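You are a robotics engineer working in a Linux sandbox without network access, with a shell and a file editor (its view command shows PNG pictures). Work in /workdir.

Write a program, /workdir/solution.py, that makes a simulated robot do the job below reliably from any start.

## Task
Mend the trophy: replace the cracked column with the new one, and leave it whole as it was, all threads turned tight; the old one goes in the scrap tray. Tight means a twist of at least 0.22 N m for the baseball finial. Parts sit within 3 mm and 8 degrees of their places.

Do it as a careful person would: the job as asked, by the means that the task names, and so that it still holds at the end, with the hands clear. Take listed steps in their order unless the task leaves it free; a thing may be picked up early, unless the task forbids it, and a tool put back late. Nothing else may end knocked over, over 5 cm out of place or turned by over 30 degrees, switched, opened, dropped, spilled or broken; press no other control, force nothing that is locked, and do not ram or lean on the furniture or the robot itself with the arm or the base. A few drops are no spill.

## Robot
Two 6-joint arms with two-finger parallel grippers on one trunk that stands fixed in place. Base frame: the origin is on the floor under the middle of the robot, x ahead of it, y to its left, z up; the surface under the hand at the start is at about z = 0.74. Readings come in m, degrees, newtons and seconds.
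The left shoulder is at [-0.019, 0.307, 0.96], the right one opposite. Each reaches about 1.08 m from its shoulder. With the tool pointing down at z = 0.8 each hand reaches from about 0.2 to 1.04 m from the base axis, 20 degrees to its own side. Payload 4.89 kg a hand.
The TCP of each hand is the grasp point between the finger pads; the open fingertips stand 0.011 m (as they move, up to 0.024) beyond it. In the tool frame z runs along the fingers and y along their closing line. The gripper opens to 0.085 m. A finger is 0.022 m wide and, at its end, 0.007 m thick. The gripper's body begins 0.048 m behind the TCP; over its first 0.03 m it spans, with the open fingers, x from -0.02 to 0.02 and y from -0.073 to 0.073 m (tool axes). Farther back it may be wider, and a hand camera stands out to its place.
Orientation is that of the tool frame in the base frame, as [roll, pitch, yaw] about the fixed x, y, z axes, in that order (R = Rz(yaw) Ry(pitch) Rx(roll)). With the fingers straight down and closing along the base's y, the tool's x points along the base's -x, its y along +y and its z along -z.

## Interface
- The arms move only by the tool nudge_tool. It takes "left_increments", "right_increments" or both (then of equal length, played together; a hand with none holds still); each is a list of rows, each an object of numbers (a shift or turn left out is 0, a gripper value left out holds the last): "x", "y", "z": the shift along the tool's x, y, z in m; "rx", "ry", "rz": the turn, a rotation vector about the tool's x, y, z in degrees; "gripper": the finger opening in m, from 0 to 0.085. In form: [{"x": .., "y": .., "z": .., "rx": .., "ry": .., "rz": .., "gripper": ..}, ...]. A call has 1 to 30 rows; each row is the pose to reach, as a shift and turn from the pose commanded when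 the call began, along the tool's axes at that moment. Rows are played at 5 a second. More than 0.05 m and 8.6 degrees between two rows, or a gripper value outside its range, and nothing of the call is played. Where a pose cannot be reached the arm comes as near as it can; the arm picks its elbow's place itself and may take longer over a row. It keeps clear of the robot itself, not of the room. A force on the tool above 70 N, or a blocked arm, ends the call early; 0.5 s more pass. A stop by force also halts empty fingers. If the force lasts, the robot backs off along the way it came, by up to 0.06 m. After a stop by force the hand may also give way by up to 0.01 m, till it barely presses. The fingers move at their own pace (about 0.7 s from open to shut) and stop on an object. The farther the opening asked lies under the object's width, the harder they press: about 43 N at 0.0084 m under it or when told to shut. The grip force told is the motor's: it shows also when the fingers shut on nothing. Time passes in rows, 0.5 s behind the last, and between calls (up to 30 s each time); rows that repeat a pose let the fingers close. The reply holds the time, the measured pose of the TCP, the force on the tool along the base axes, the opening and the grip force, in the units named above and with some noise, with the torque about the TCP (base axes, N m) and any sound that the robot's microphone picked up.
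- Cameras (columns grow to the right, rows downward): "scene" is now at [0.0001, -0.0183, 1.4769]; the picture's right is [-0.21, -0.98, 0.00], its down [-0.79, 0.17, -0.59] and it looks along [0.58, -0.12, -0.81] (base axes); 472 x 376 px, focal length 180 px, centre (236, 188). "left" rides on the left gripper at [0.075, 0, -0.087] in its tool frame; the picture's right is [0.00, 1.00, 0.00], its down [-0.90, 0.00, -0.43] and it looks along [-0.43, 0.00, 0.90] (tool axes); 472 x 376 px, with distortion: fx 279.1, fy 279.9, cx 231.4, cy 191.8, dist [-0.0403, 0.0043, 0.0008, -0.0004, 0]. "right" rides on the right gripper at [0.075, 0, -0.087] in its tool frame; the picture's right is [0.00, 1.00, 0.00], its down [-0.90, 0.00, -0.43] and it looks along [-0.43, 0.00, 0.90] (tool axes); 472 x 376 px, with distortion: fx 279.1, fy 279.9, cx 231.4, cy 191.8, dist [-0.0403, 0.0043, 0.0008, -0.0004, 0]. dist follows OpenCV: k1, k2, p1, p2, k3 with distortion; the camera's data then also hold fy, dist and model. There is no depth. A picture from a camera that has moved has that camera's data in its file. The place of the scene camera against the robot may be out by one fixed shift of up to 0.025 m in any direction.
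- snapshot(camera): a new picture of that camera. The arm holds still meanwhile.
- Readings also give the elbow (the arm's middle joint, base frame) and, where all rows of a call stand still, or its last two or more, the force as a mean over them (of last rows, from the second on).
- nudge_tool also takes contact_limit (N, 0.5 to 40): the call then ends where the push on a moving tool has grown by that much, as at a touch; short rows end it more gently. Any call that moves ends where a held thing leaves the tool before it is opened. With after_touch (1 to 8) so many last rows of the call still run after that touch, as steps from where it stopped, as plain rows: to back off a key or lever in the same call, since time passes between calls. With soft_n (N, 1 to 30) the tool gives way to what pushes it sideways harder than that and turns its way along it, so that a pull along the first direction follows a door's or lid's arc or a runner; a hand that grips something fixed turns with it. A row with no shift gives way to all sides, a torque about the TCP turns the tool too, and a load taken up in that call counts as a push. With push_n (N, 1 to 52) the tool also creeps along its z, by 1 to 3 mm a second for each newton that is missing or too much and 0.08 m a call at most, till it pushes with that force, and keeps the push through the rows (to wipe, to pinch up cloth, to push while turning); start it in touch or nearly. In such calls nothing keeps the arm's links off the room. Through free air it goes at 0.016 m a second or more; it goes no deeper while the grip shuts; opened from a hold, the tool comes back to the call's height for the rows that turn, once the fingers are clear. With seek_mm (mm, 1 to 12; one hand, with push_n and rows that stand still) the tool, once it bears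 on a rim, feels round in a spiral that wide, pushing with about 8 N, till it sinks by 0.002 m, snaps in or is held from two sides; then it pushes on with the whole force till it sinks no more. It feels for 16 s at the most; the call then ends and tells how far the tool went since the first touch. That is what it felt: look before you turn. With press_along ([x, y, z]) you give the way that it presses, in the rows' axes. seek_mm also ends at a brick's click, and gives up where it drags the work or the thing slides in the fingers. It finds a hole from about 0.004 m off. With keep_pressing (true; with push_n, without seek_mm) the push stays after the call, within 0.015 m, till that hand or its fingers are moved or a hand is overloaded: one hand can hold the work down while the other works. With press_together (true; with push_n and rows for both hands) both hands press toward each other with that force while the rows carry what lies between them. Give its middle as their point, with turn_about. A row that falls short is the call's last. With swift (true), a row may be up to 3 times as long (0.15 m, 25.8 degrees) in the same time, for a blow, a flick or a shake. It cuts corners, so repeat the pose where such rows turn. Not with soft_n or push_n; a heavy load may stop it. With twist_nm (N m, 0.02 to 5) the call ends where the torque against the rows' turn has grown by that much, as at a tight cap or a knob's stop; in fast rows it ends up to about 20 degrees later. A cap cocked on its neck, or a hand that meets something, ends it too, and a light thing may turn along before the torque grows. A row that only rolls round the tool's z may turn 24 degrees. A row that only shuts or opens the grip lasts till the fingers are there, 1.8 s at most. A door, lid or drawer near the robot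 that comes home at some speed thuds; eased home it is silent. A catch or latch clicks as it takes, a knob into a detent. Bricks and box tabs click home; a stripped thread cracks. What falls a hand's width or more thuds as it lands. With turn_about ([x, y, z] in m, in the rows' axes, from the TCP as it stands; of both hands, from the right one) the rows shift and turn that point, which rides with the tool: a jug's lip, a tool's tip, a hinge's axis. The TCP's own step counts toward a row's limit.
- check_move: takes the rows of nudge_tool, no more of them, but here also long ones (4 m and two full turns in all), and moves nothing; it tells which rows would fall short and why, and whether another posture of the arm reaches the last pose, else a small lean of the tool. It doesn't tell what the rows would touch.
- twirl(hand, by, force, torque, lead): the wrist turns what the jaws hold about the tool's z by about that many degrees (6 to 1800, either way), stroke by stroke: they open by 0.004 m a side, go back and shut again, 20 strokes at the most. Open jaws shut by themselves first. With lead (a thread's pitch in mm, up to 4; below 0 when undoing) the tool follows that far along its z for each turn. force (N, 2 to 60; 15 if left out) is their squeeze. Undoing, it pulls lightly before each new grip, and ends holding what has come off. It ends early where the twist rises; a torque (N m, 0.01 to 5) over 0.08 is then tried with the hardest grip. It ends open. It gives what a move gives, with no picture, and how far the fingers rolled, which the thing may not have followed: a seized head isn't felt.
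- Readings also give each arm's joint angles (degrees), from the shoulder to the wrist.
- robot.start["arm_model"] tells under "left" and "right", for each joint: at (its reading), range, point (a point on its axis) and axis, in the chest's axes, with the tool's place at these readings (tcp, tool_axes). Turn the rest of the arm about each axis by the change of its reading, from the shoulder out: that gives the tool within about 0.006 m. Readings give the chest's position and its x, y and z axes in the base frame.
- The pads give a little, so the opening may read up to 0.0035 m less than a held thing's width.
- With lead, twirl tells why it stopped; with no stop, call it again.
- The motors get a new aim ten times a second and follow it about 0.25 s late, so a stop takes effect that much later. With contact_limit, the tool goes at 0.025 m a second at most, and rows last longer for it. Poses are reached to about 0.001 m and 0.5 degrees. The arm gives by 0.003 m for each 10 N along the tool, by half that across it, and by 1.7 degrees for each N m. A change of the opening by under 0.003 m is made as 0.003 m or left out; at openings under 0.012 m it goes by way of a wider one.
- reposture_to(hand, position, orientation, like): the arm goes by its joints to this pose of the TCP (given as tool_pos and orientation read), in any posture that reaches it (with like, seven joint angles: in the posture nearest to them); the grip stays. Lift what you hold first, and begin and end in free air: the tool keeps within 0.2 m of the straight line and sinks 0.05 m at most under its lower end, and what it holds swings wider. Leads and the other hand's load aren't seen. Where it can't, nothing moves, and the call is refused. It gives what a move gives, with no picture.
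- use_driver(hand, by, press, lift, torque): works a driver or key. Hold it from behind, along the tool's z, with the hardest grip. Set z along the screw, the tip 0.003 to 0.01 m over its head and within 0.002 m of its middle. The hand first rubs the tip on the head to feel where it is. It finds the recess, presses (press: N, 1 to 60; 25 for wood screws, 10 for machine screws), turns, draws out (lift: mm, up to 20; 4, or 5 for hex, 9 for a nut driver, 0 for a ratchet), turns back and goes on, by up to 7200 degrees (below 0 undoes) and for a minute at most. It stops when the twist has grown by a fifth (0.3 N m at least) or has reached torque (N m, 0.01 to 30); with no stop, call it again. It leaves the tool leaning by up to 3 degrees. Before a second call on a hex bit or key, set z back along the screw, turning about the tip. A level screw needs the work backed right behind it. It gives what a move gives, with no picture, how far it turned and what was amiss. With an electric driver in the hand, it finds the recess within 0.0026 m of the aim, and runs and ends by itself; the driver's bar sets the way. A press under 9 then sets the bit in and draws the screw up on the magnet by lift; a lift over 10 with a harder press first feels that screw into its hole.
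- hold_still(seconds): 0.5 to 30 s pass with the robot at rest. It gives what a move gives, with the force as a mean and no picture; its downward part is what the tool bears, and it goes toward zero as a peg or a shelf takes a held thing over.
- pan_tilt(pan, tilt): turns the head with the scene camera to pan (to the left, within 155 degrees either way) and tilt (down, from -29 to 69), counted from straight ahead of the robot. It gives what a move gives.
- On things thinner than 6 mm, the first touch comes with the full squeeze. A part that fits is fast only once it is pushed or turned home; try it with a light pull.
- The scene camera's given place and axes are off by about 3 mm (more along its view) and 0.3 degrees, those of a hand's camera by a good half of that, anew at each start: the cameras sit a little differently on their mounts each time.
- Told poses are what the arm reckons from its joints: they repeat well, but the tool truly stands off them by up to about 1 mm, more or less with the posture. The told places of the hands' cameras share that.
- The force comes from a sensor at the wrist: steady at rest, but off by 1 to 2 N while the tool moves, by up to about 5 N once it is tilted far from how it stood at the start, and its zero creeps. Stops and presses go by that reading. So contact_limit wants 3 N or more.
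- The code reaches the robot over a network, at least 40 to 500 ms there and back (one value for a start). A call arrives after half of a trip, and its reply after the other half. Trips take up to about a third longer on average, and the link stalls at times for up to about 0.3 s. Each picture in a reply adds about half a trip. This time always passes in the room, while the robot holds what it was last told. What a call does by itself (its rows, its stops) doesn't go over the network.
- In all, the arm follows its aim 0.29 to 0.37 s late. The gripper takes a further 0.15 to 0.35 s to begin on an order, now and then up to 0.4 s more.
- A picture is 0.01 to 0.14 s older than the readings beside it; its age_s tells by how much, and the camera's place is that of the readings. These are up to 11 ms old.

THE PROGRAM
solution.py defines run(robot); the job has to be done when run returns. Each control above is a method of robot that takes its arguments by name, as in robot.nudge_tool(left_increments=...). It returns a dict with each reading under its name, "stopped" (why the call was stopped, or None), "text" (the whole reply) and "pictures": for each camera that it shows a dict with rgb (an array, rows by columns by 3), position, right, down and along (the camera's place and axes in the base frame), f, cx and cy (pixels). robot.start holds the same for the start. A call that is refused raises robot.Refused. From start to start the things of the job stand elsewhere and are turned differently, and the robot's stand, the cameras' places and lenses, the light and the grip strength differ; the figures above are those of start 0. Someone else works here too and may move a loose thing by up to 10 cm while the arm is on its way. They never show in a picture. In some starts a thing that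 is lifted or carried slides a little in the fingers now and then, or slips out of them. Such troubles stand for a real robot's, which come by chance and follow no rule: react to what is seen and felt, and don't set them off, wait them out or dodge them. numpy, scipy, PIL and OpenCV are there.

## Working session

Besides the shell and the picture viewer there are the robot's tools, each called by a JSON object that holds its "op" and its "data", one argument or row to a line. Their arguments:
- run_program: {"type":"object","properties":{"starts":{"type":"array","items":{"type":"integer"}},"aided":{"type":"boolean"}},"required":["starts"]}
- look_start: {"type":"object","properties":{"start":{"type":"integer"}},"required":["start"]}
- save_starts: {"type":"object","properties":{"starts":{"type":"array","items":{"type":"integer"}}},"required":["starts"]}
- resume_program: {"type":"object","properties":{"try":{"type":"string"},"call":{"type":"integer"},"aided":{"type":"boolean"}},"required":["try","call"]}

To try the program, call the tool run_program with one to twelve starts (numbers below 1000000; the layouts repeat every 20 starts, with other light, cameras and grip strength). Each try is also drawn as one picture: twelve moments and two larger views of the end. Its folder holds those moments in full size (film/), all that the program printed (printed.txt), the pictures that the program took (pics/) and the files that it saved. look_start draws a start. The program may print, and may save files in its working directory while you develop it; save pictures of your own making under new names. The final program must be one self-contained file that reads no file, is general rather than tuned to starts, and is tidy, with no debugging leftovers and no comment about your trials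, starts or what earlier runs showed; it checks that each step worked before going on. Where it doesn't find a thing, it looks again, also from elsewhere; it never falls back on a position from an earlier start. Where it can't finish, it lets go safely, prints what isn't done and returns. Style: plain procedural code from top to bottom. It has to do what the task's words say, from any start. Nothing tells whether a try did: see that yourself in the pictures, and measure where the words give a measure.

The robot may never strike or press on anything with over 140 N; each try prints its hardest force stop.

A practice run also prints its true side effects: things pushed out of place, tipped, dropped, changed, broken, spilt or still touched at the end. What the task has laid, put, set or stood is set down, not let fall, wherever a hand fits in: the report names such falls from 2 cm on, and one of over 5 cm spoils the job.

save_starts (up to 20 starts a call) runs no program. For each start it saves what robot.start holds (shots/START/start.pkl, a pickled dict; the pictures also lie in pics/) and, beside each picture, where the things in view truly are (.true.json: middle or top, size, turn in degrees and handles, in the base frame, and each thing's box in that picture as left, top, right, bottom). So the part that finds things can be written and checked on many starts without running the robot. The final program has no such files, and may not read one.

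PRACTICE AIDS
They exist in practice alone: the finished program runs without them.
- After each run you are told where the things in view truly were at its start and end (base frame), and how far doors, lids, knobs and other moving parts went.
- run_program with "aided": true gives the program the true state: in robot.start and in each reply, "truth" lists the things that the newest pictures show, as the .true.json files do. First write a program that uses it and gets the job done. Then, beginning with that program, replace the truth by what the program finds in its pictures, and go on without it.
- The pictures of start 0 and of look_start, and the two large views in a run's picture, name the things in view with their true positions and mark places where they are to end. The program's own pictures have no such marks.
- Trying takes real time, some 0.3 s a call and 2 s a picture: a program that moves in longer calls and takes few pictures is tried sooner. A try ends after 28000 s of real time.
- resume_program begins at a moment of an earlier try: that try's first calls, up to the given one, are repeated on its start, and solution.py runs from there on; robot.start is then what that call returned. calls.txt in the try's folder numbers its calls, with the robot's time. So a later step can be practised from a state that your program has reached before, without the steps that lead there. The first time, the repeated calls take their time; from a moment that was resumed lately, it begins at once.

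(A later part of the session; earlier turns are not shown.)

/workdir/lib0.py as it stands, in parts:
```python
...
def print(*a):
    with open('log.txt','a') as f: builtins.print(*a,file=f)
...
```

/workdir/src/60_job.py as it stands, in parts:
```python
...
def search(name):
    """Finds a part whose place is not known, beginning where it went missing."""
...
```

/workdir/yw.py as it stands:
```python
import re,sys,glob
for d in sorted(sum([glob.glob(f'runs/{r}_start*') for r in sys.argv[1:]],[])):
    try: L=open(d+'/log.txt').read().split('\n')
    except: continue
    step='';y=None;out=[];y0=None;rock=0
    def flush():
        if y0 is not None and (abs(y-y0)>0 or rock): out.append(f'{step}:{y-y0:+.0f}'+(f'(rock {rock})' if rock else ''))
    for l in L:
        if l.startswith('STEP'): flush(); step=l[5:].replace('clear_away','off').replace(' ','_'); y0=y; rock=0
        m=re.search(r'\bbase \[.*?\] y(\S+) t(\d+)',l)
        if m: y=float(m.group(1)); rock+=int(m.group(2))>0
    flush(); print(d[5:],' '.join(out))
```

View /workdir/my/a.png

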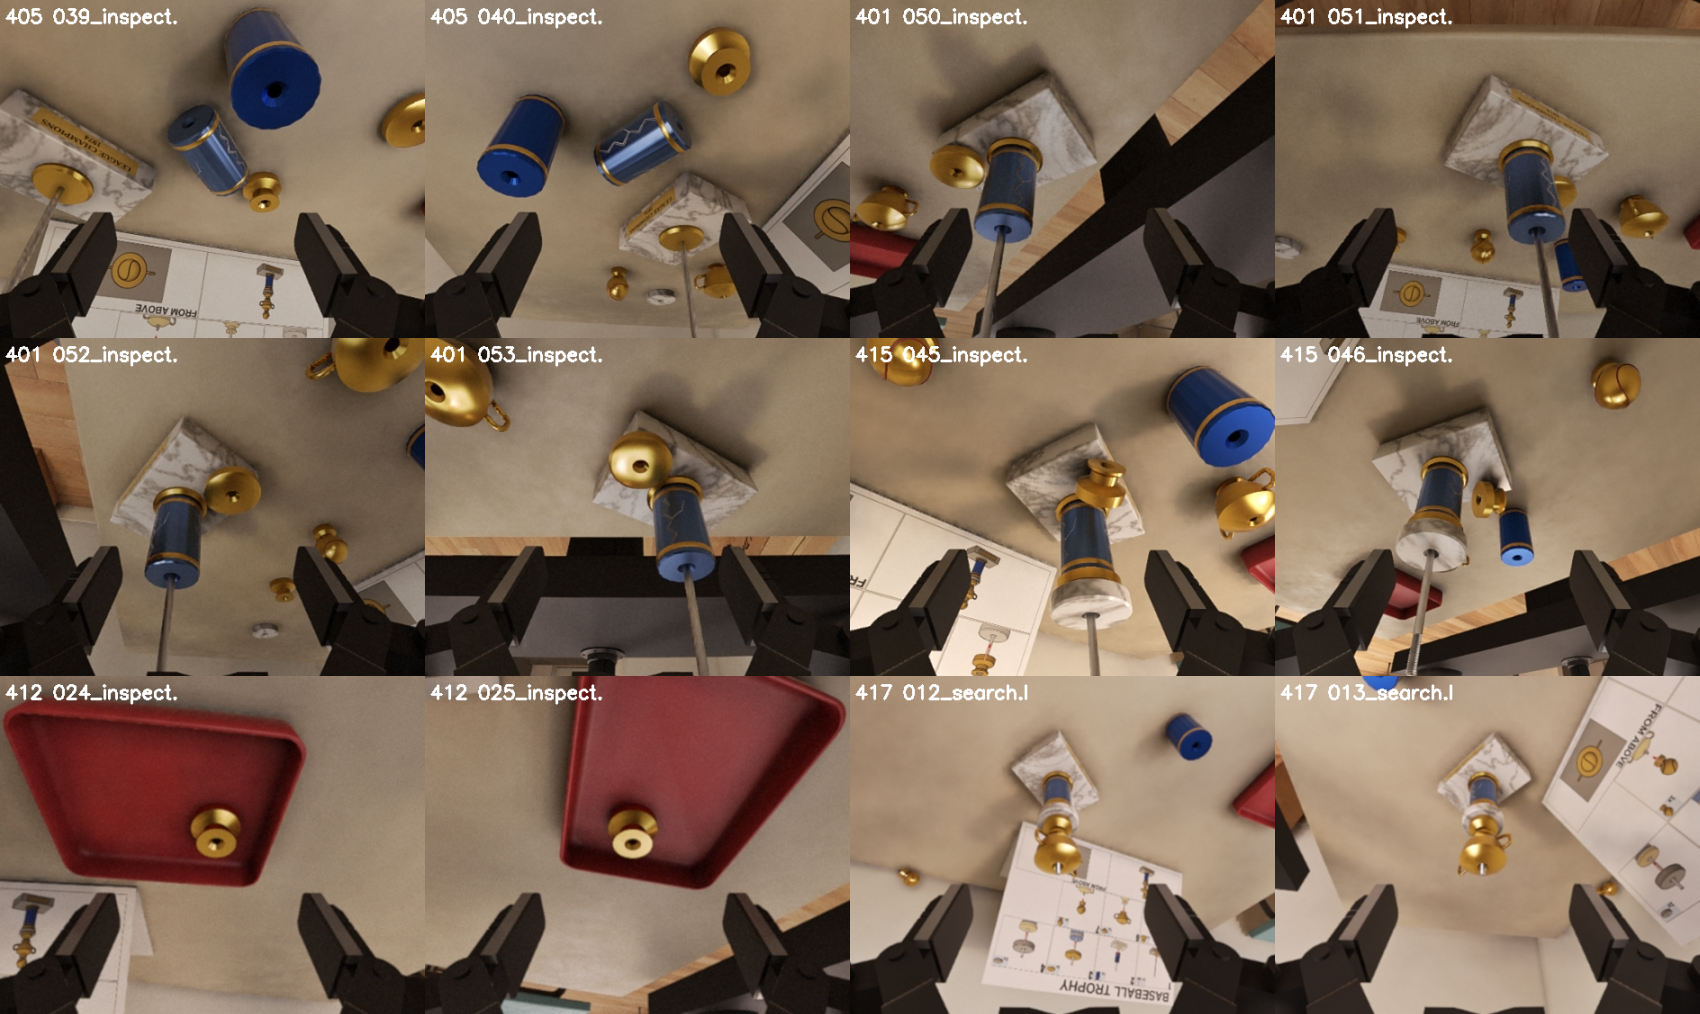

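```bash
cd /workdir; python3 yw.py 026 | cut -c1-260; grep -nE "base \[|^STEP|^TRIAL|^finial turned" runs/026_start406/log.txt | cut -c1-90 | awk '!/base \[/ || $0!=p' | sed -n 1,70p
```

```text
026_start401 off_finial:+2
026_start402 
026_start404 mount_finial:+0(rock 1) regroup_finial:-1(rock 1)
026_start405 off_finial:+1
026_start406 mount_finial:+271(rock 1)
026_start408 
026_start409 off_finial:+1
026_start411 off_finial:+1 mount_marble_disc:+1(rock 1)
026_start412 off_finial:+2
026_start415 
026_start417 
026_start419 search_new_column:+1 mount_finial:+229 mount_finial:-19
4:      = base [0.449, -0.081, 0.849] y-135.0 t0; new column [0.43, -0.262, 0.775] y-63.0 
18:STEP search new column
122:TRIAL 0
125:STEP regroup finial
132:STEP search finial
146:STEP mount finial
220:finial turned 0.0051
235:      = base [0.449, -0.078, 0.85] y136.0 t1; column ring [0.449, -0.078, 0.854] y130.
237:      = base [0.451, -0.076, 0.849] y136.0 t0; column ring [0.451, -0.075, 0.853] y130
251:TRIAL 1
253:STEP regroup finial
260:STEP search finial
271:STEP mount finial
338:      = base [0.451, -0.075, 0.849] y136.0 t0; finial [0.451, -0.075, 0.979] y-172.0 t
346:finial turned 0.0056
376:TRIAL 2
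379:STEP regroup finial
385:STEP search finial
396:STEP mount finial
461:      = base [0.451, -0.076, 0.849] y136.0 t0; riser [0.451, -0.076, 0.886] y130.0 t0;
468:finial turned 0.0046
502:TRIAL 3
504:STEP regroup finial
511:STEP search finial
525:STEP mount finial
537:STEP regroup finial
544:STEP search finial
555:STEP mount finial
607:STEP regroup finial
614:STEP search finial
625:STEP mount finial
690:      = base [0.45, -0.076, 0.849] y136.0 t0; finial [0.45, -0.076, 0.979] y-116.0 t0;
698:finial turned 0.0054
728:TRIAL 4
730:STEP regroup finial
737:STEP search finial
748:STEP mount finial
821:finial turned 0.0059
```

```bash
cd /workdir; sed -n 205,246p runs/026_start406/log.txt | cut -c1-330
```

```text
      = finial [0.452, -0.081, 1.001] y-158.0 t6
LOOK 025_start_thread.bring_over_rod_right_finial real 1147 cpu 24
see_held finial [-0.0115, 0.1185, 0.0776] [-0.357, 0.3554, 0.0409] 0.8041999936103821
  play 267.9 trim.shift_by 2 {'x': 0.001, 'y': -0.0004, 'z': 0.012}  | [0.4533, -0.081, 0.9993] [-173.9, 5.9, 0.5] F [0.0, -0.4, -0.2] T [0.07, -0.03, 0.0] w 0.0338 j7 -161.0 err [0.3, -0.4, -0.0] 
      = finial [0.452, -0.081, 0.989] y-158.0 t6
  play 271.0 feel.shift_by 12 {'x': 0.0012, 'y': -0.0001, 'z': 0.0112} {'contact_limit': 3} | [0.4526, -0.0807, 0.9905] [-173.9, 5.8, 0.5] F [-0.4, -0.5, 0.4] T [0.07, -0.03, -0.01] w 0.0338 j7 -161.0 err [-0.4, -0.1, 0.0] STOP stopped in row 12 (right hand): the force on the tool changed by as much as was asked; the commanded p
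      | stopped in row 12 (right hand): the force on the tool changed by as much as was asked; the commanded pose now lies on the row's line, as far along as the tool got
      = urn [0.449, -0.081, 0.923] y-135.0 t0; finial [0.451, -0.081, 0.98] y-158.0 t7
  play 272.5 feel.shift_by 3 {'x': 0.0003, 'z': 0.0025} {'contact_limit': 3} | [0.4526, -0.0807, 0.9905] [-174.0, 5.8, 0.4] F [0.1, -0.6, 0.3] T [0.11, 0.01, -0.01] w 0.0338 j7 -160.9 err [-0.4, -0.1, 0.0] STOP stopped in row 3 (right hand): the force on the tool changed by as much as was asked; the commanded pose now lies on th
      | stopped in row 3 (right hand): the force on the tool changed by as much as was asked; the commanded pose now lies on the row's line, as far along as the tool got
probe [0.0, 0.0, 0.0] [-0.4, 0.1, -4.8]
  play 279.3 mount.start_thread 30 {'x': -0.0066, 'y': -0.0025, 'z': 0.0007, 'rx': -13.0908, 'ry': 1.5287, 'rz': -127.3205} {'push_n': 5, 'twist_nm': 0.25} | [0.4464, -0.0787, 0.9905] [-46.0, 5.8, 0.7] F [0.4, -0.7, 5.4] T [0.11, 0.02, 0.04] w 0.0338 j7 74.9 err [0.3, 0.1, 0.0] 
      = finial [0.447, -0.08, 0.98] y-30.0 t6
  play 282.3 mount.start_thread 11 {'x': -0.0034, 'y': 0.0043, 'z': 0.0004, 'rx': 8.89, 'ry': -1.1502, 'rz': 87.5422} {'push_n': 5, 'twist_nm': 0.25} | [0.4512, -0.0786, 0.9903] [-134.1, 5.6, 0.7] F [-0.4, -1.9, 4.8] T [0.09, -0.08, 0.04] w 0.0338 j7 161.6 err [-0.4, -0.3, -0.2] 
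      = finial [0.45, -0.08, 0.98] y-118.0 t6
finial turned 0.0051
  play 283.4 start_thread.let_go_finial 1 {'z': -0.0014}  | [0.4513, -0.0787, 0.9903] [-134.1, 5.7, 0.6] F [-0.3, -0.5, 0.2] T [0.06, -0.11, 0.02] w 0.0338 j7 161.6 err [-0.4, -0.5, -1.6] 
  play 285.0 let_go_finial.open_to 1 {'gripper': 0.048}  | [0.4513, -0.0787, 0.9903] [-134.1, 5.7, 0.7] F [-0.41, -0.54, -0.02] T [0.04, -0.07, 0.02] w 0.0482 j7 161.6 err [-0.4, -0.5, -1.6] 
      = finial [0.449, -0.081, 0.979] y-118.0 t0
  play 286.4 start_thread.shift_by 3 {'x': -0.0045, 'y': 0.0005, 'z': -0.0448}  | [0.4509, -0.0787, 1.0352] [-134.1, 5.7, 0.7] F [-0.5, -0.6, -0.4] T [0.08, -0.08, -0.03] w 0.0482 j7 161.6 err [-0.4, 0.0, -0.1] 
route 1 0
  play 288.2 lower_over_finial.travel 1 {'x': -0.0029, 'y': 0.0002, 'z': 0.0056, 'rx': 0.6909, 'ry': 5.701, 'rz': -0.137, 'gripper': 0.06}  | [0.4488, -0.081, 1.03] [-134.2, 0.3, 0.1] F [0.2, -0.3, 0.3] T [0.05, 0.03, 0.0] w 0.0605 j7 160.3 err [-0.3, 0.4, 0.0] 
LOOK 026_lower_over_finial.check_trophy_right_none real 1305 cpu 25
see_trophy [-0.6804, 0.2254] 45.2 0.7741000056266785 1.4262
  play 289.8 trim.shift_by 1 {'x': -0.0004, 'y': -0.0003}  | [0.4488, -0.0809, 1.03] [-134.2, 0.3, 0.1] F [0.0, -0.5, 0.3] T [0.07, 0.01, -0.01] w 0.0605 j7 160.3 err [0.4, 0.3, 0.0] 
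  play 292.9 feel.shift_by 11 {'x': -0.0003, 'y': -0.0001, 'z': 0.0413} {'contact_limit': 6} | [0.4488, -0.0811, 0.9886] [-134.2, 0.3, 0.1] F [0.2, 0.1, 0.5] T [-0.02, 0.03, 0.0] w 0.0605 j7 160.3 err [0.7, 0.4, -0.1] 
  play 294.3 mend.unscrew 3 {}  | [0.4487, -0.0811, 0.9887] [-134.2, 0.3, 0.1] F [0.08, -0.24, 0.44] T [0.02, 0.0, 0.0] w 0.0605 j7 160.3 err [0.6, 0.4, -0.0] 
  play 295.3 grip_finial.roll_by 1 {'rz': 4.7}  | [0.4487, -0.0812, 0.9887] [-138.7, 0.3, 0.1] F [-0.1, -0.3, -0.1] T [0.04, -0.01, -0.01] w 0.0605 j7 164.8 err [0.6, 0.3, -0.0] 
  play 297.2 grip_finial.close_to 2 {'gripper': 0.0234}  | [0.4489, -0.0813, 0.9888] [-138.7, 0.3, 0.1] F [0.51, -0.89, 0.43] T [0.06, 0.04, -0.02] w 0.0338 j7 164.8 err [0.6, 0.1, 0.1] 
  play 301.0 unscrew.roll_by 15 {'z': -0.0011, 'rz': -330.0}  | [0.4482, -0.0799, 0.9883] [-168.7, -0.0, -0.5] F [-0.9, 2.8, -0.7] T [0.34, 0.11, -0.04] w 0.0346 j7 -165.4 err [-0.1, 1.4, -1.6] 
      = base [0.449, -0.078, 0.85] y136.0 t1; column ring [0.449, -0.078, 0.854] y130.0 t1; disc [0.448, -0.078, 0.867] y130.0 t1; riser [0.448, -0.079, 0.887] y130.0 t1; urn [0.448, -0.079, 0.924] y132.0 t1; finial [0.447, -0.08, 0.98] y154.0 t1; cracked column [0.45, -0.077, 0.813] y135.0 t1
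  play 302.4 mend.unscrew 3 {'z': -0.0015}  | [0.4483, -0.0807, 0.9913] [-168.9, -0.2, 0.1] F [0.21, 0.29, -0.03] T [-0.01, 0.02, -0.01] w 0.0346 j7 -165.0 err [-0.0, 0.6, -0.1] 
      = base [0.451, -0.076, 0.849] y136.0 t0; column ring [0.451, -0.075, 0.853] y130.0 t0; disc [0.451, -0.075, 0.866] y130.0 t0; riser [0.451, -0.075, 0.886] y130.0 t0; urn [0.451, -0.076, 0.923] y132.0 t0; finial [0.448, -0.081, 0.983] y154.0 t2; cracked column [0.451, -0.076, 0.812] y135.0 t0
  play 303.9 mend.unscrew 3 {'z': -0.0015}  | [0.4484, -0.0808, 0.9921] [-168.9, -0.1, 0.1] F [-0.08, -0.25, -0.88] T [0.03, -0.01, -0.02] w 0.0346 j7 -165.0 err [0.1, 0.5, -0.8] 
      = finial [0.448, -0.081, 0.984] y154.0 t2
  play 305.3 mend.unscrew 3 {'z': -0.0015}  | [0.4482, -0.0808, 0.9941] [-168.9, -0.1, 0.1] F [0.04, -0.33, -1.15] T [0.02, -0.02, -0.02] w 0.0346 j7 -165.0 err [-0.1, 0.5, -0.3] 
      = finial [0.448, -0.081, 0.985] y154.0 t2
  play 307.5 feel.shift_by 7 {'z': -0.025} {'contact_limit': 6} | [0.4484, -0.0806, 1.019] [-168.9, -0.1, 0.1] F [0.5, 0.0, -0.7] T [0.0, 0.06, -0.01] w 0.0346 j7 -165.0 err [0.1, 0.7, -0.4] 
      = finial [0.448, -0.081, 1.01] y154.0 t2
LOOK 027_mend.unscrew_right_finial real 1439 cpu 25
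see_trophy [2.4, 5.7] 45.1 0.6919000148773193 1.2761
route 24 0
```

```bash
cd /workdir; grep -nE "finial turned|^TRIAL" runs/026_start419/log.txt; n=$(grep -n "finial turned" runs/026_start419/log.txt | head -1 | cut -d: -f1); sed -n $((n-12)),$((n+24))p runs/026_start419/log.txt | cut -c1-290 | grep -v "^      |"; echo; n=$(grep -n "finial turned" runs/026_start419/log.txt | sed -n 2p | cut -d: -f1); sed -n $((n-5)),$((n+24))p runs/026_start419/log.txt | cut -c1-290 | grep -v "^      |"
```

```text
122:TRIAL 0
224:finial turned 0.0047
256:TRIAL 1
352:finial turned 0.0056
386:TRIAL 2
  play 246.5 trim.shift_by 2 {'x': 0.0013, 'y': 0.0001, 'z': 0.0118}  | [0.4797, -0.2392, 0.999] [166.6, 4.2, 0.9] F [-0.1, -0.6, -0.3] T [0.07, -0.03, 0.01] w 0.034 j7 -160.6 err [0.2, 0.2, -0.2] 
      = finial [0.479, -0.239, 0.988] y49.0 t4
  play 249.5 feel.shift_by 12 {'x': 0.0008, 'y': -0.0002, 'z': 0.0113} {'contact_limit': 3} | [0.4798, -0.2395, 0.9906] [166.6, 4.1, 0.9] F [-0.1, -0.6, 0.3] T [0.03, -0.04, 0.02] w 0.034 j7 -160.6 err [0.3, -0.1, 0.0] STOP stopped in row 12 (right hand): the force on the tool changed by a
      = base [0.477, -0.239, 0.849] y-85.0 t0; column ring [0.477, -0.239, 0.853] y-85.0 t0; disc [0.477, -0.239, 0.866] y-85.0 t0; riser [0.477, -0.239, 0.886] y-85.0 t0; urn [0.477, -0.239, 0.923] y-85.0 t0; finial [0.479, -0.239, 0.98] y50.0 t6; cracked column [0.477, -0.239, 0.812] y-8
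  play 250.8 feel.shift_by 3 {'x': 0.0002, 'z': 0.0029} {'contact_limit': 3} | [0.4798, -0.2394, 0.9905] [166.6, 4.1, 1.0] F [0.2, -0.1, 0.3] T [0.02, -0.02, 0.01] w 0.034 j7 -160.6 err [0.3, 0.0, 0.0] STOP stopped in row 3 (right hand): the force on the tool changed by as much as was aske
probe [0.0, 0.0, 0.0] [0.5, -0.2, -4.7]
  play 257.5 mount.start_thread 30 {'x': -0.0049, 'y': -0.002, 'z': 0.0004, 'rx': -9.7723, 'ry': 1.6137, 'rz': -127.6137} {'push_n': 5, 'twist_nm': 0.25} | [0.4758, -0.2362, 0.9904] [-65.8, 4.3, 0.4] F [0.5, 0.3, 3.1] T [0.18, 0.01, 0.01] w 0.034 j7 74.6 err [0.6, 0.1, -0.1] 
      = finial [0.476, -0.237, 0.98] y177.0 t6
  play 260.4 mount.start_thread 11 {'x': -0.0026, 'y': 0.0031, 'z': 0.0002, 'rx': 6.9131, 'ry': -1.0907, 'rz': 87.7213} {'push_n': 5, 'twist_nm': 0.25} | [0.4795, -0.2374, 0.9905] [-153.7, 4.3, 0.7] F [-0.2, -0.9, 4.9] T [-0.01, -0.08, 0.01] w 0.034 j7 161.4 err [0.4, 0.1, 0.0] 
      = finial [0.479, -0.238, 0.98] y89.0 t6
finial turned 0.0047
  play 261.4 start_thread.let_go_finial 1 {'z': -0.0015}  | [0.4795, -0.2375, 0.9905] [-153.8, 4.4, 0.6] F [0.4, -0.7, 0.0] T [0.06, -0.07, 0.0] w 0.034 j7 161.4 err [0.3, -0.1, -1.4] 
  play 262.8 let_go_finial.open_to 1 {'gripper': 0.048}  | [0.4795, -0.2375, 0.9905] [-153.8, 4.4, 0.6] F [-0.14, -0.3, -0.18] T [0.02, -0.03, 0.0] w 0.0484 j7 161.4 err [0.3, -0.1, -1.4] 
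      = finial [0.477, -0.239, 0.979] y88.0 t0
  play 264.1 start_thread.shift_by 3 {'x': -0.0035, 'y': 0.0005, 'z': -0.0449}  | [0.4793, -0.2378, 1.0353] [-153.8, 4.4, 0.6] F [-0.4, -0.1, -0.1] T [0.02, -0.07, -0.02] w 0.0484 j7 161.4 err [-0.2, -0.3, -0.2] 
route 1 0
  play 265.8 lower_over_finial.travel 1 {'x': -0.0028, 'z': 0.0057, 'rx': 0.5948, 'ry': 4.4006, 'rz': -0.1045, 'gripper': 0.06}  | [0.4767, -0.2384, 1.0296] [-153.8, 0.5, 0.0] F [0.0, -0.1, 0.1] T [0.02, -0.01, 0.02] w 0.0604 j7 160.3 err [0.1, 0.5, -0.4] 
LOOK 026_lower_over_finial.check_trophy_right_none real 1230 cpu 23
see_trophy [0.3057, 0.1825] -84.5 0.6833000183105469 1.3763
  play 269.1 feel.shift_by 11 {'x': 0.0003, 'y': 0.0004, 'z': 0.0409} {'contact_limit': 6} | [0.4768, -0.2384, 0.9887] [-153.8, 0.5, 0.0] F [-0.1, -0.8, 0.1] T [0.12, -0.02, 0.02] w 0.0604 j7 160.3 err [-0.1, 0.5, -0.2] 
  play 270.4 mend.unscrew 3 {}  | [0.4768, -0.2384, 0.9889] [-153.8, 0.5, 0.0] F [-0.03, -0.36, 0.3] T [0.05, 0.02, 0.01] w 0.0604 j7 160.3 err [-0.1, 0.5, 0.0] 
  play 271.4 grip_finial.roll_by 1 {'rz': 4.7}  | [0.4768, -0.2384, 0.9889] [-158.3, 0.5, 0.0] F [-0.1, 0.0, 0.5] T [-0.01, -0.02, 0.03] w 0.0604 j7 164.7 err [-0.1, 0.5, 0.0] 
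  play 273.2 grip_finial.close_to 2 {'gripper': 0.0234}  | [0.4769, -0.2385, 0.989] [-158.3, 0.4, 0.1] F [0.18, -0.72, 0.55] T [0.04, 0.03, 0.03] w 0.0344 j7 164.8 err [0.1, 0.2, 0.1] 
  play 276.9 unscrew.roll_by 15 {'z': -0.0011, 'rz': -330.0}  | [0.4768, -0.238, 0.9884] [171.9, 0.3, 0.0] F [-1.0, 1.6, -0.3] T [0.09, 0.17, -0.06] w 0.034 j7 -165.5 err [-0.0, 0.7, -1.6] 
      = base [0.479, -0.237, 0.85] y144.0 t0; column ring [0.478, -0.238, 0.853] y137.0 t0; disc [0.478, -0.238, 0.866] y137.0 t0; riser [0.478, -0.238, 0.886] y137.0 t0; urn [0.478, -0.238, 0.923] y137.0 t0; finial [0.479, -0.238, 0.979] y-42.0 t0; cracked column [0.478, -0.238, 0.812] y1
  play 278.5 mend.unscrew 3 {'z': -0.0015}  | [0.4765, -0.2391, 0.9913] [171.9, 0.0, -0.0] F [-0.05, 0.27, -0.16] T [0.08, 0.06, -0.02] w 0.034 j7 -165.5 err [-0.4, -0.4, -0.2] 
      = base [0.479, -0.237, 0.849] y144.0 t0; column ring [0.478, -0.237, 0.853] y137.0 t0; disc [0.478, -0.237, 0.866] y137.0 t0; riser [0.478, -0.237, 0.886] y137.0 t0; urn [0.479, -0.237, 0.923] y137.0 t0; finial [0.479, -0.239, 0.982] y-42.0 t1; cracked column [0.478, -0.237, 0.812] y
  play 279.8 mend.unscrew 3 {'z': -0.0015}  | [0.4766, -0.2392, 0.9924] [171.8, 0.1, 0.0] F [0.25, -0.55, -0.64] T [0.06, 0.04, -0.01] w 0.034 j7 -165.5 err [-0.3, -0.5, -0.6] 
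      = finial [0.479, -0.239, 0.983] y-42.0 t1
  play 281.2 mend.unscrew 3 {'z': -0.0015}  | [0.4765, -0.2392, 0.994] [171.8, 0.1, 0.0] F [0.17, -0.6, -0.82] T [0.07, 0.06, -0.02] w 0.034 j7 -165.5 err [-0.4, -0.5, -0.5] 
      = finial [0.479, -0.239, 0.985] y-42.0 t1
  play 283.3 feel.shift_by 7 {'x': -0.0001, 'z': -0.025} {'contact_limit': 6} | [0.4764, -0.2392, 1.0191] [171.8, 0.1, 0.0] F [0.3, -0.6, -1.2] T [0.07, 0.05, -0.01] w 0.034 j7 -165.5 err [-0.5, -0.5, -0.4] 
      = finial [0.479, -0.239, 1.01] y-42.0 t1
LOOK 027_mend.unscrew_right_finial real 1361 cpu 24
see_trophy [1.6633, 1.9339] -84.3 0.6794000267982483 1.2889

probe [0.0, 0.0, 0.0] [0.0, 0.3, -4.4]
  play 387.6 mount.start_thread 30 {'x': -0.002, 'y': -0.001, 'rx': 0.4835, 'ry': -0.1063, 'rz': -127.9991} {'push_n': 5, 'twist_nm': 0.25} | [0.4786, -0.2356, 0.9885] [-65.1, -0.2, 0.2] F [0.2, -0.6, 2.9] T [0.05, -0.01, 0.04] w 0.0344 j7 71.6 err [0.5, 0.3, -0.9] 
      = finial [0.479, -0.237, 0.978] y62.0 t0
  play 390.6 mount.start_thread 11 {'x': -0.0012, 'y': 0.0012, 'rx': -0.3072, 'rz': 87.9995} {'push_n': 5, 'twist_nm': 0.25} | [0.4798, -0.2362, 0.9882] [-153.4, -0.2, 0.1] F [0.6, -0.5, 2.2] T [-0.03, 0.04, 0.05] w 0.0344 j7 160.0 err [0.1, 0.3, -1.2] 
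      = finial [0.479, -0.237, 0.978] y-26.0 t0
finial turned 0.0056
  play 391.5 start_thread.let_go_finial 1 {'z': -0.0007}  | [0.4798, -0.2362, 0.9882] [-153.4, -0.2, 0.2] F [0.8, -0.7, 2.7] T [-0.01, 0.07, 0.03] w 0.0344 j7 160.1 err [0.1, 0.3, -1.9] 
  play 392.8 let_go_finial.open_to 1 {'gripper': 0.048}  | [0.4797, -0.2361, 0.9873] [-153.4, -0.0, 0.1] F [0.28, -0.33, 0.87] T [0.02, 0.07, 0.01] w 0.0476 j7 160.1 err [0.0, 0.4, -2.8] 
  play 394.2 start_thread.shift_by 3 {'z': -0.045}  | [0.4797, -0.2363, 1.0323] [-153.4, -0.0, 0.1] F [0.4, -0.2, -0.1] T [0.0, 0.04, -0.02] w 0.0476 j7 160.1 err [0.0, -0.2, 0.0] 
route 1 0
  play 395.9 lower_over_finial.travel 1 {'x': -0.0014, 'y': 0.0003, 'z': 0.0023, 'rx': 0.1, 'rz': 0.0485, 'gripper': 0.06}  | [0.4786, -0.2369, 1.0303] [-153.4, -0.0, 0.1] F [0.3, 0.0, -0.3] T [0.01, 0.05, 0.01] w 0.0596 j7 160.0 err [0.0, 0.1, 0.3] 
LOOK 043_lower_over_finial.check_trophy_right_none real 1784 cpu 39
see_trophy [0.0857, 0.5718] -84.0 0.7351999878883362 1.2534
  play 397.2 trim.shift_by 1 {'x': 0.0003, 'y': -0.0004, 'z': -0.0001}  | [0.4786, -0.237, 1.0302] [-153.4, -0.0, 0.1] F [0.2, -0.1, 0.0] T [0.01, 0.04, 0.0] w 0.0596 j7 160.0 err [-0.1, -0.6, -0.1] 
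  play 400.2 feel.shift_by 11 {'x': 0.0003, 'y': -0.0005, 'z': 0.0415} {'contact_limit': 6} | [0.4789, -0.2364, 0.9883] [-153.4, -0.0, 0.1] F [0.8, -0.2, 0.4] T [0.04, 0.1, 0.01] w 0.0596 j7 160.1 err [0.2, -0.5, -0.5] 
  play 401.6 mend.unscrew 3 {}  | [0.479, -0.2364, 0.9884] [-153.4, -0.0, 0.1] F [0.58, -0.05, 0.35] T [-0.01, 0.09, 0.01] w 0.0596 j7 160.1 err [0.3, -0.5, -0.4] 
  play 402.5 grip_finial.roll_by 1 {'rz': 4.9}  | [0.479, -0.2364, 0.9884] [-158.3, -0.0, 0.1] F [0.1, -0.4, 0.2] T [0.06, 0.02, 0.02] w 0.0596 j7 164.9 err [0.3, -0.5, -0.4] 
  play 404.2 grip_finial.close_to 2 {'gripper': 0.0234}  | [0.479, -0.2365, 0.9885] [-158.3, -0.0, 0.1] F [0.43, -0.31, 0.31] T [-0.01, 0.01, 0.03] w 0.0348 j7 164.9 err [0.2, -0.4, -0.2] 
  play 408.0 unscrew.roll_by 15 {'z': -0.0011, 'rz': -330.0}  | [0.4789, -0.2366, 0.9896] [171.7, -0.0, 0.1] F [0.9, -0.4, -0.1] T [0.05, 0.11, 0.02] w 0.0348 j7 -165.0 err [0.1, -0.5, -0.2] 
      = finial [0.479, -0.237, 0.979] y-56.0 t0
  play 409.3 mend.unscrew 3 {'z': -0.0015}  | [0.479, -0.2366, 0.9909] [171.7, -0.0, 0.1] F [0.5, -0.18, -0.61] T [0.02, 0.07, 0.01] w 0.0348 j7 -165.0 err [0.2, -0.5, -0.4] 
      = finial [0.479, -0.237, 0.98] y-56.0 t0
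  play 410.7 mend.unscrew 3 {'z': -0.0015}  | [0.4789, -0.2366, 0.9929] [171.7, -0.0, 0.1] F [0.4, -0.21, -0.69] T [0.05, 0.07, -0.01] w 0.0348 j7 -165.0 err [0.1, -0.5, 0.1] 
      = finial [0.479, -0.237, 0.982] y-56.0 t0
  play 412.0 mend.unscrew 3 {'z': -0.0015}  | [0.4792, -0.2367, 0.9935] [171.7, -0.0, 0.1] F [0.39, -0.18, -0.79] T [-0.01, 0.06, -0.02] w 0.0348 j7 -165.0 err [0.4, -0.6, -0.8] 
      = finial [0.479, -0.237, 0.983] y-56.0 t0
  play 414.2 feel.shift_by 7 {'z': -0.025} {'contact_limit': 6} | [0.4787, -0.2367, 1.0192] [171.7, -0.0, 0.1] F [0.3, 0.0, -1.0] T [-0.01, 0.05, -0.02] w 0.0348 j7 -165.0 err [-0.1, -0.6, -0.1] 
      = finial [0.478, -0.237, 1.008] y-56.0 t0
LOOK 044_mend.unscrew_right_finial real 1874 cpu 39
      = finial [0.479, -0.237, 1.008] y-56.0 t0
```

```bash
cd /workdir; cat > h19.py <<'EOF'
import glob,re
for f in sorted(glob.glob('runs/01[4-9]_*/log.txt')+glob.glob('runs/02[4-6]_*/log.txt')):
    L=open(f).read().split('\n')
    for i,l in enumerate(L):
        if l.startswith('finial turned'):
            p=[x for x in L[max(0,i-6):i] if 'start_thread' in x][-1:]
            t=[x for x in L[i-3:i] if 'finial [' in x][-1:]
            pose=re.search(r'\| (\[.*?\]) (\[.*?\])',p[0]).groups() if p else ''
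            nxt=[x for x in L[i:] if x.startswith(('TROUBLE','torques [0','TRIAL'))][:1]
            print(f[5:-8],l[14:],pose,re.search(r'finial \[.*?t\d+',t[0]).group(0)[-22:] if t else '',nxt)
EOF
python3 h19.py
```

```text
017_start20 0.0058 ('[0.5023, -0.1797, 0.989]', '[-146.9, -0.0, -0.2]') 0.18, 0.978] y175.0 t0 ['torques [0.38, 0.41, 0.34, 0.48, 0.53]']
017_start27 0.0047 ('[0.3477, -0.3228, 0.9896]', '[147.1, 0.3, 0.2]') 323, 0.979] y-104.0 t0 ['torques [0.23, 0.34, 0.3, 0.24, 0.39]']
017_start32 0.0048 ('[0.431, -0.1653, 0.9896]', '[162.4, -0.1, -0.3]') 0.165, 0.979] y87.0 t0 ['torques [0.37, 0.35, 0.26, 0.42, 0.38]']
017_start33 0.005 ('[0.3984, -0.187, 0.9887]', '[118.7, 0.1, 0.2]') -0.187, 0.979] y7.0 t0 ['torques [0.35, 0.39, 0.45, 0.42, 0.58]']
017_start38 0.0053 ('[0.5644, -0.2057, 0.9907]', '[-151.2, 5.3, 0.3]') .207, 0.98] y-127.0 t5 ['torques [0.36, 0.36, 0.15, 0.49, 0.48]']
017_start40 0.0054 ('[0.5041, -0.1783, 0.9904]', '[-146.8, 5.0, 0.7]') 179, 0.979] y-163.0 t4 ['torques [0.42, 0.38, 0.43, 0.57, 0.52]']
017_start41 0.0046 ('[0.313, -0.1031, 0.9898]', '[61.9, 5.3, 0.6]') 0.103, 0.98] y-63.0 t6 ['torques [0.24, 0.35, 0.34, 0.26, 0.42]']
017_start42 0.0056 ('[0.5041, -0.0287, 0.9882]', '[-131.3, -0.2, 0.1]') .028, 0.978] y152.0 t0 ['torques [0.24, 0.36, 0.31, 0.39, 0.5]']
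017_start43 0.0056 ('[0.4532, -0.1585, 0.9887]', '[-142.7, -0.0, 0.2]') .159, 0.978] y109.0 t0 ['torques [0.38, 0.48, 0.47, 0.34, 0.3]']
017_start44 0.0056 ('[0.4066, -0.3036, 0.9883]', '[-163.0, -0.3, 0.0]') 304, 0.978] y-137.0 t0 ['torques [0.39, 0.57, 0.66, 0.65, 0.49]']
017_start44 0.005 ('[0.4048, -0.3043, 0.9855]', '[-162.8, -1.8, -0.5]') 0.304, 0.978] y33.0 t0 ['torques [0.31, 0.47, 0.48, 0.54, 0.72]']
017_start44 0.0048 ('[0.4098, -0.302, 0.9854]', '[-162.9, 0.5, 0.0]') 303, 0.978] y-132.0 t0 ['torques [0.42, 0.58, 0.74, 0.56, 0.42]']
017_start44 0.0055 ('[0.4073, -0.3023, 0.9884]', '[-162.7, -0.3, 0.1]') 303, 0.978] y-116.0 t0 ['torques [0.37, 0.47, 0.57, 0.67, 0.56]']
017_start45 0.0054 ('[0.6046, -0.2086, 0.9886]', '[-152.0, 0.1, 0.1]') .209, 0.978] y132.0 t0 ['torques [0.3, 0.27, 0.4, 0.47, 0.37]']
017_start47 0.0048 ('[0.3499, -0.3209, 0.9891]', '[-30.7, 0.2, 0.1]') 0.321, 0.978] y40.0 t0 ['torques [0.35, 0.47, 0.19, 0.5, 0.64]']
019_start48 0.0064 ('[0.5357, -0.0696, 0.9889]', '[-136.7, 4.5, -0.6]')  ['torques [0.39, 0.4, 0.53, 0.6, 0.55]']
019_start49 0.0047 ('[0.5182, -0.1039, 0.9896]', '[136.3, -0.0, 0.2]')  ['torques [0.36, 0.22, 0.43, 0.52, 0.38]']
019_start50 0.0058 ('[0.5437, -0.1281, 0.9884]', '[-142.5, 0.1, -0.1]')  ['torques [0.43, 0.4, 0.3, 0.26, 0.36]']
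019_start51 0.0057 ('[0.382, -0.1881, 0.9883]', '[-144.0, -0.1, -0.1]')  ['torques [0.45, 0.59, 0.45, 0.18, 0.53]']
019_start52 0.0058 ('[0.4298, -0.1658, 0.9884]', '[-142.9, 0.2, 0.1]')  ['torques [0.32, 0.39, 0.28, 0.47, 0.45]']
019_start53 0.0057 ('[0.3983, -0.1885, 0.9886]', '[-145.1, 0.3, 0.0]')  ['torques [0.39, 0.44, 0.34, 0.5, 0.61]']
019_start54 0.0047 ('[0.5225, -0.2492, 0.9904]', '[-155.9, 4.0, 0.2]')  ['torques [0.28, 0.37, 0.39, 0.26, 0.44]']
019_start55 0.0057 ('[0.6049, -0.1708, 0.9886]', '[-148.3, -0.1, -0.3]')  ['torques [0.37, 0.42, 0.41, 0.6, 0.52]']
019_start56 0.0058 ('[0.5275, -0.2228, 0.9877]', '[-152.1, -0.2, 0.3]')  ['torques [0.23, 0.31, 0.37, 0.3, 0.33]']
019_start57 0.0057 ('[0.5521, -0.2111, 0.9886]', '[-151.7, -0.0, -0.1]')  ['torques [0.45, 0.45, 0.41, 0.51, 0.66]']
019_start58 0.0054 ('[0.5607, -0.2086, 0.9888]', '[-151.2, 0.1, 0.0]')  ['torques [0.27, 0.23, 0.37, 0.31, 0.35]']
019_start59 0.0053 ('[0.4758, -0.2397, 0.9883]', '[-153.2, 0.1, 0.3]')  ['torques [0.33, 0.36, 0.31, 0.48, 0.48]']
026_start406 0.0051 ('[0.4512, -0.0786, 0.9903]', '[-134.1, 5.6, 0.7]') 0.08, 0.98] y-118.0 t6 ['TRIAL 1']
026_start406 0.0056 ('[0.4505, -0.0756, 0.9875]', '[-133.6, -0.0, -0.1]') 075, 0.978] y-132.0 t0 ['TRIAL 2']
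026_start406 0.0046 ('[0.4516, -0.0757, 0.989]', '[174.1, 0.1, -0.5]') 0.076, 0.979] y-8.0 t0 ['TRIAL 3']
026_start406 0.0054 ('[0.4502, -0.0765, 0.9888]', '[-133.3, 0.0, 0.0]') .076, 0.978] y-76.0 t0 ['TRIAL 4']
026_start406 0.0059 ('[0.4505, -0.0761, 0.9879]', '[-133.5, -0.0, 0.1]') 0.076, 0.978] y64.0 t0 []
026_start419 0.0047 ('[0.4795, -0.2374, 0.9905]', '[-153.7, 4.3, 0.7]') -0.238, 0.98] y89.0 t6 ['TRIAL 1']
026_start419 0.0056 ('[0.4798, -0.2362, 0.9882]', '[-153.4, -0.2, 0.1]') .237, 0.978] y-26.0 t0 ['TRIAL 2']
```

```bash
cd /workdir; ls; wc -l src/*; cat fin.sh b.sh mk.sh; ls runs | tail -30
```

```text
__pycache__
b.sh
ba.pkl
ba.py
build.sh
data.py
ed.py
explore1.py
explore2.py
explore3.py
explore4.py
explore5.py
fin.sh
gs.py
h1.py
h10.py
h11.py
h12.py
h13.py
h14.py
h15.py
h16.py
h17.py
h18.py
h19.py
h2.py
h3.py
h4.py
h5.py
h6.py
h7.py
h8.py
h9.py
kin0.py
lg.sh
lib0.py
lint.py
mk.sh
mock.py
mont.py
my
old
pics
runs
shapes0.py
shots
solution.py
src
start0
t1.py
t10.py
t11.py
t12.py
t13.py
t14.py
t15.py
t16.py
t17.py
t18.py
t19.py
t2.py
t20.py
t3.py
t4.py
t5.py
t6.py
t6r.py
t7.py
t8.py
t8r.sh
t9.py
t_kin.py
t_scene.py
tq.py
tr.sh
v2.py
vis0.py
vlib.py
x10.py
x11.py
x12.py
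x6.py
x7.py
x8.py
x9.py
yw.py
  141 src/10_head.py
  146 src/20_kin.py
  185 src/30_move.py
  164 src/40_see.py
  172 src/45_fit.py
  203 src/50_find.py
  142 src/55_grip.py
  606 src/60_job.py
   36 src/90_dev.py
 1795 total
#!/bin/bash
# final build: no logging hooks
cd /workdir && cat src/10_head.py src/20_kin.py src/30_move.py src/40_see.py src/45_fit.py src/50_find.py src/55_grip.py src/60_job.py | grep -v '^ *LOG\(_PLAY\|_LOOK\)\?(' > ${1:-solution.py}
python3 -m py_compile ${1:-solution.py} && wc -l ${1:-solution.py}
#!/bin/bash
cd /workdir && ./build.sh src/10_head.py src/20_kin.py src/30_move.py src/40_see.py src/45_fit.py src/50_find.py src/55_grip.py src/60_job.py src/90_dev.py "$@"
#!/bin/bash
# mk.sh slip move starts...
export OMP_NUM_THREADS=1 OPENBLAS_NUM_THREADS=1; a=$1; b=$2; shift; shift
printf "%s\n" "$@" | xargs -P2 -n1 python3 /workdir/mock.py $a $b 2>&1
023_start227
023_start47
024_start203
024_start207
024_start210
024_start216
025_start312
025_start313
025_start314
025_start315
025_start316
025_start317
025_start318
025_start319
025_start320
025_start321
025_start327
025_start331
026_start401
026_start402
026_start404
026_start405
026_start406
026_start408
026_start409
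026_start411
026_start412
026_start415
026_start417
026_start419
```

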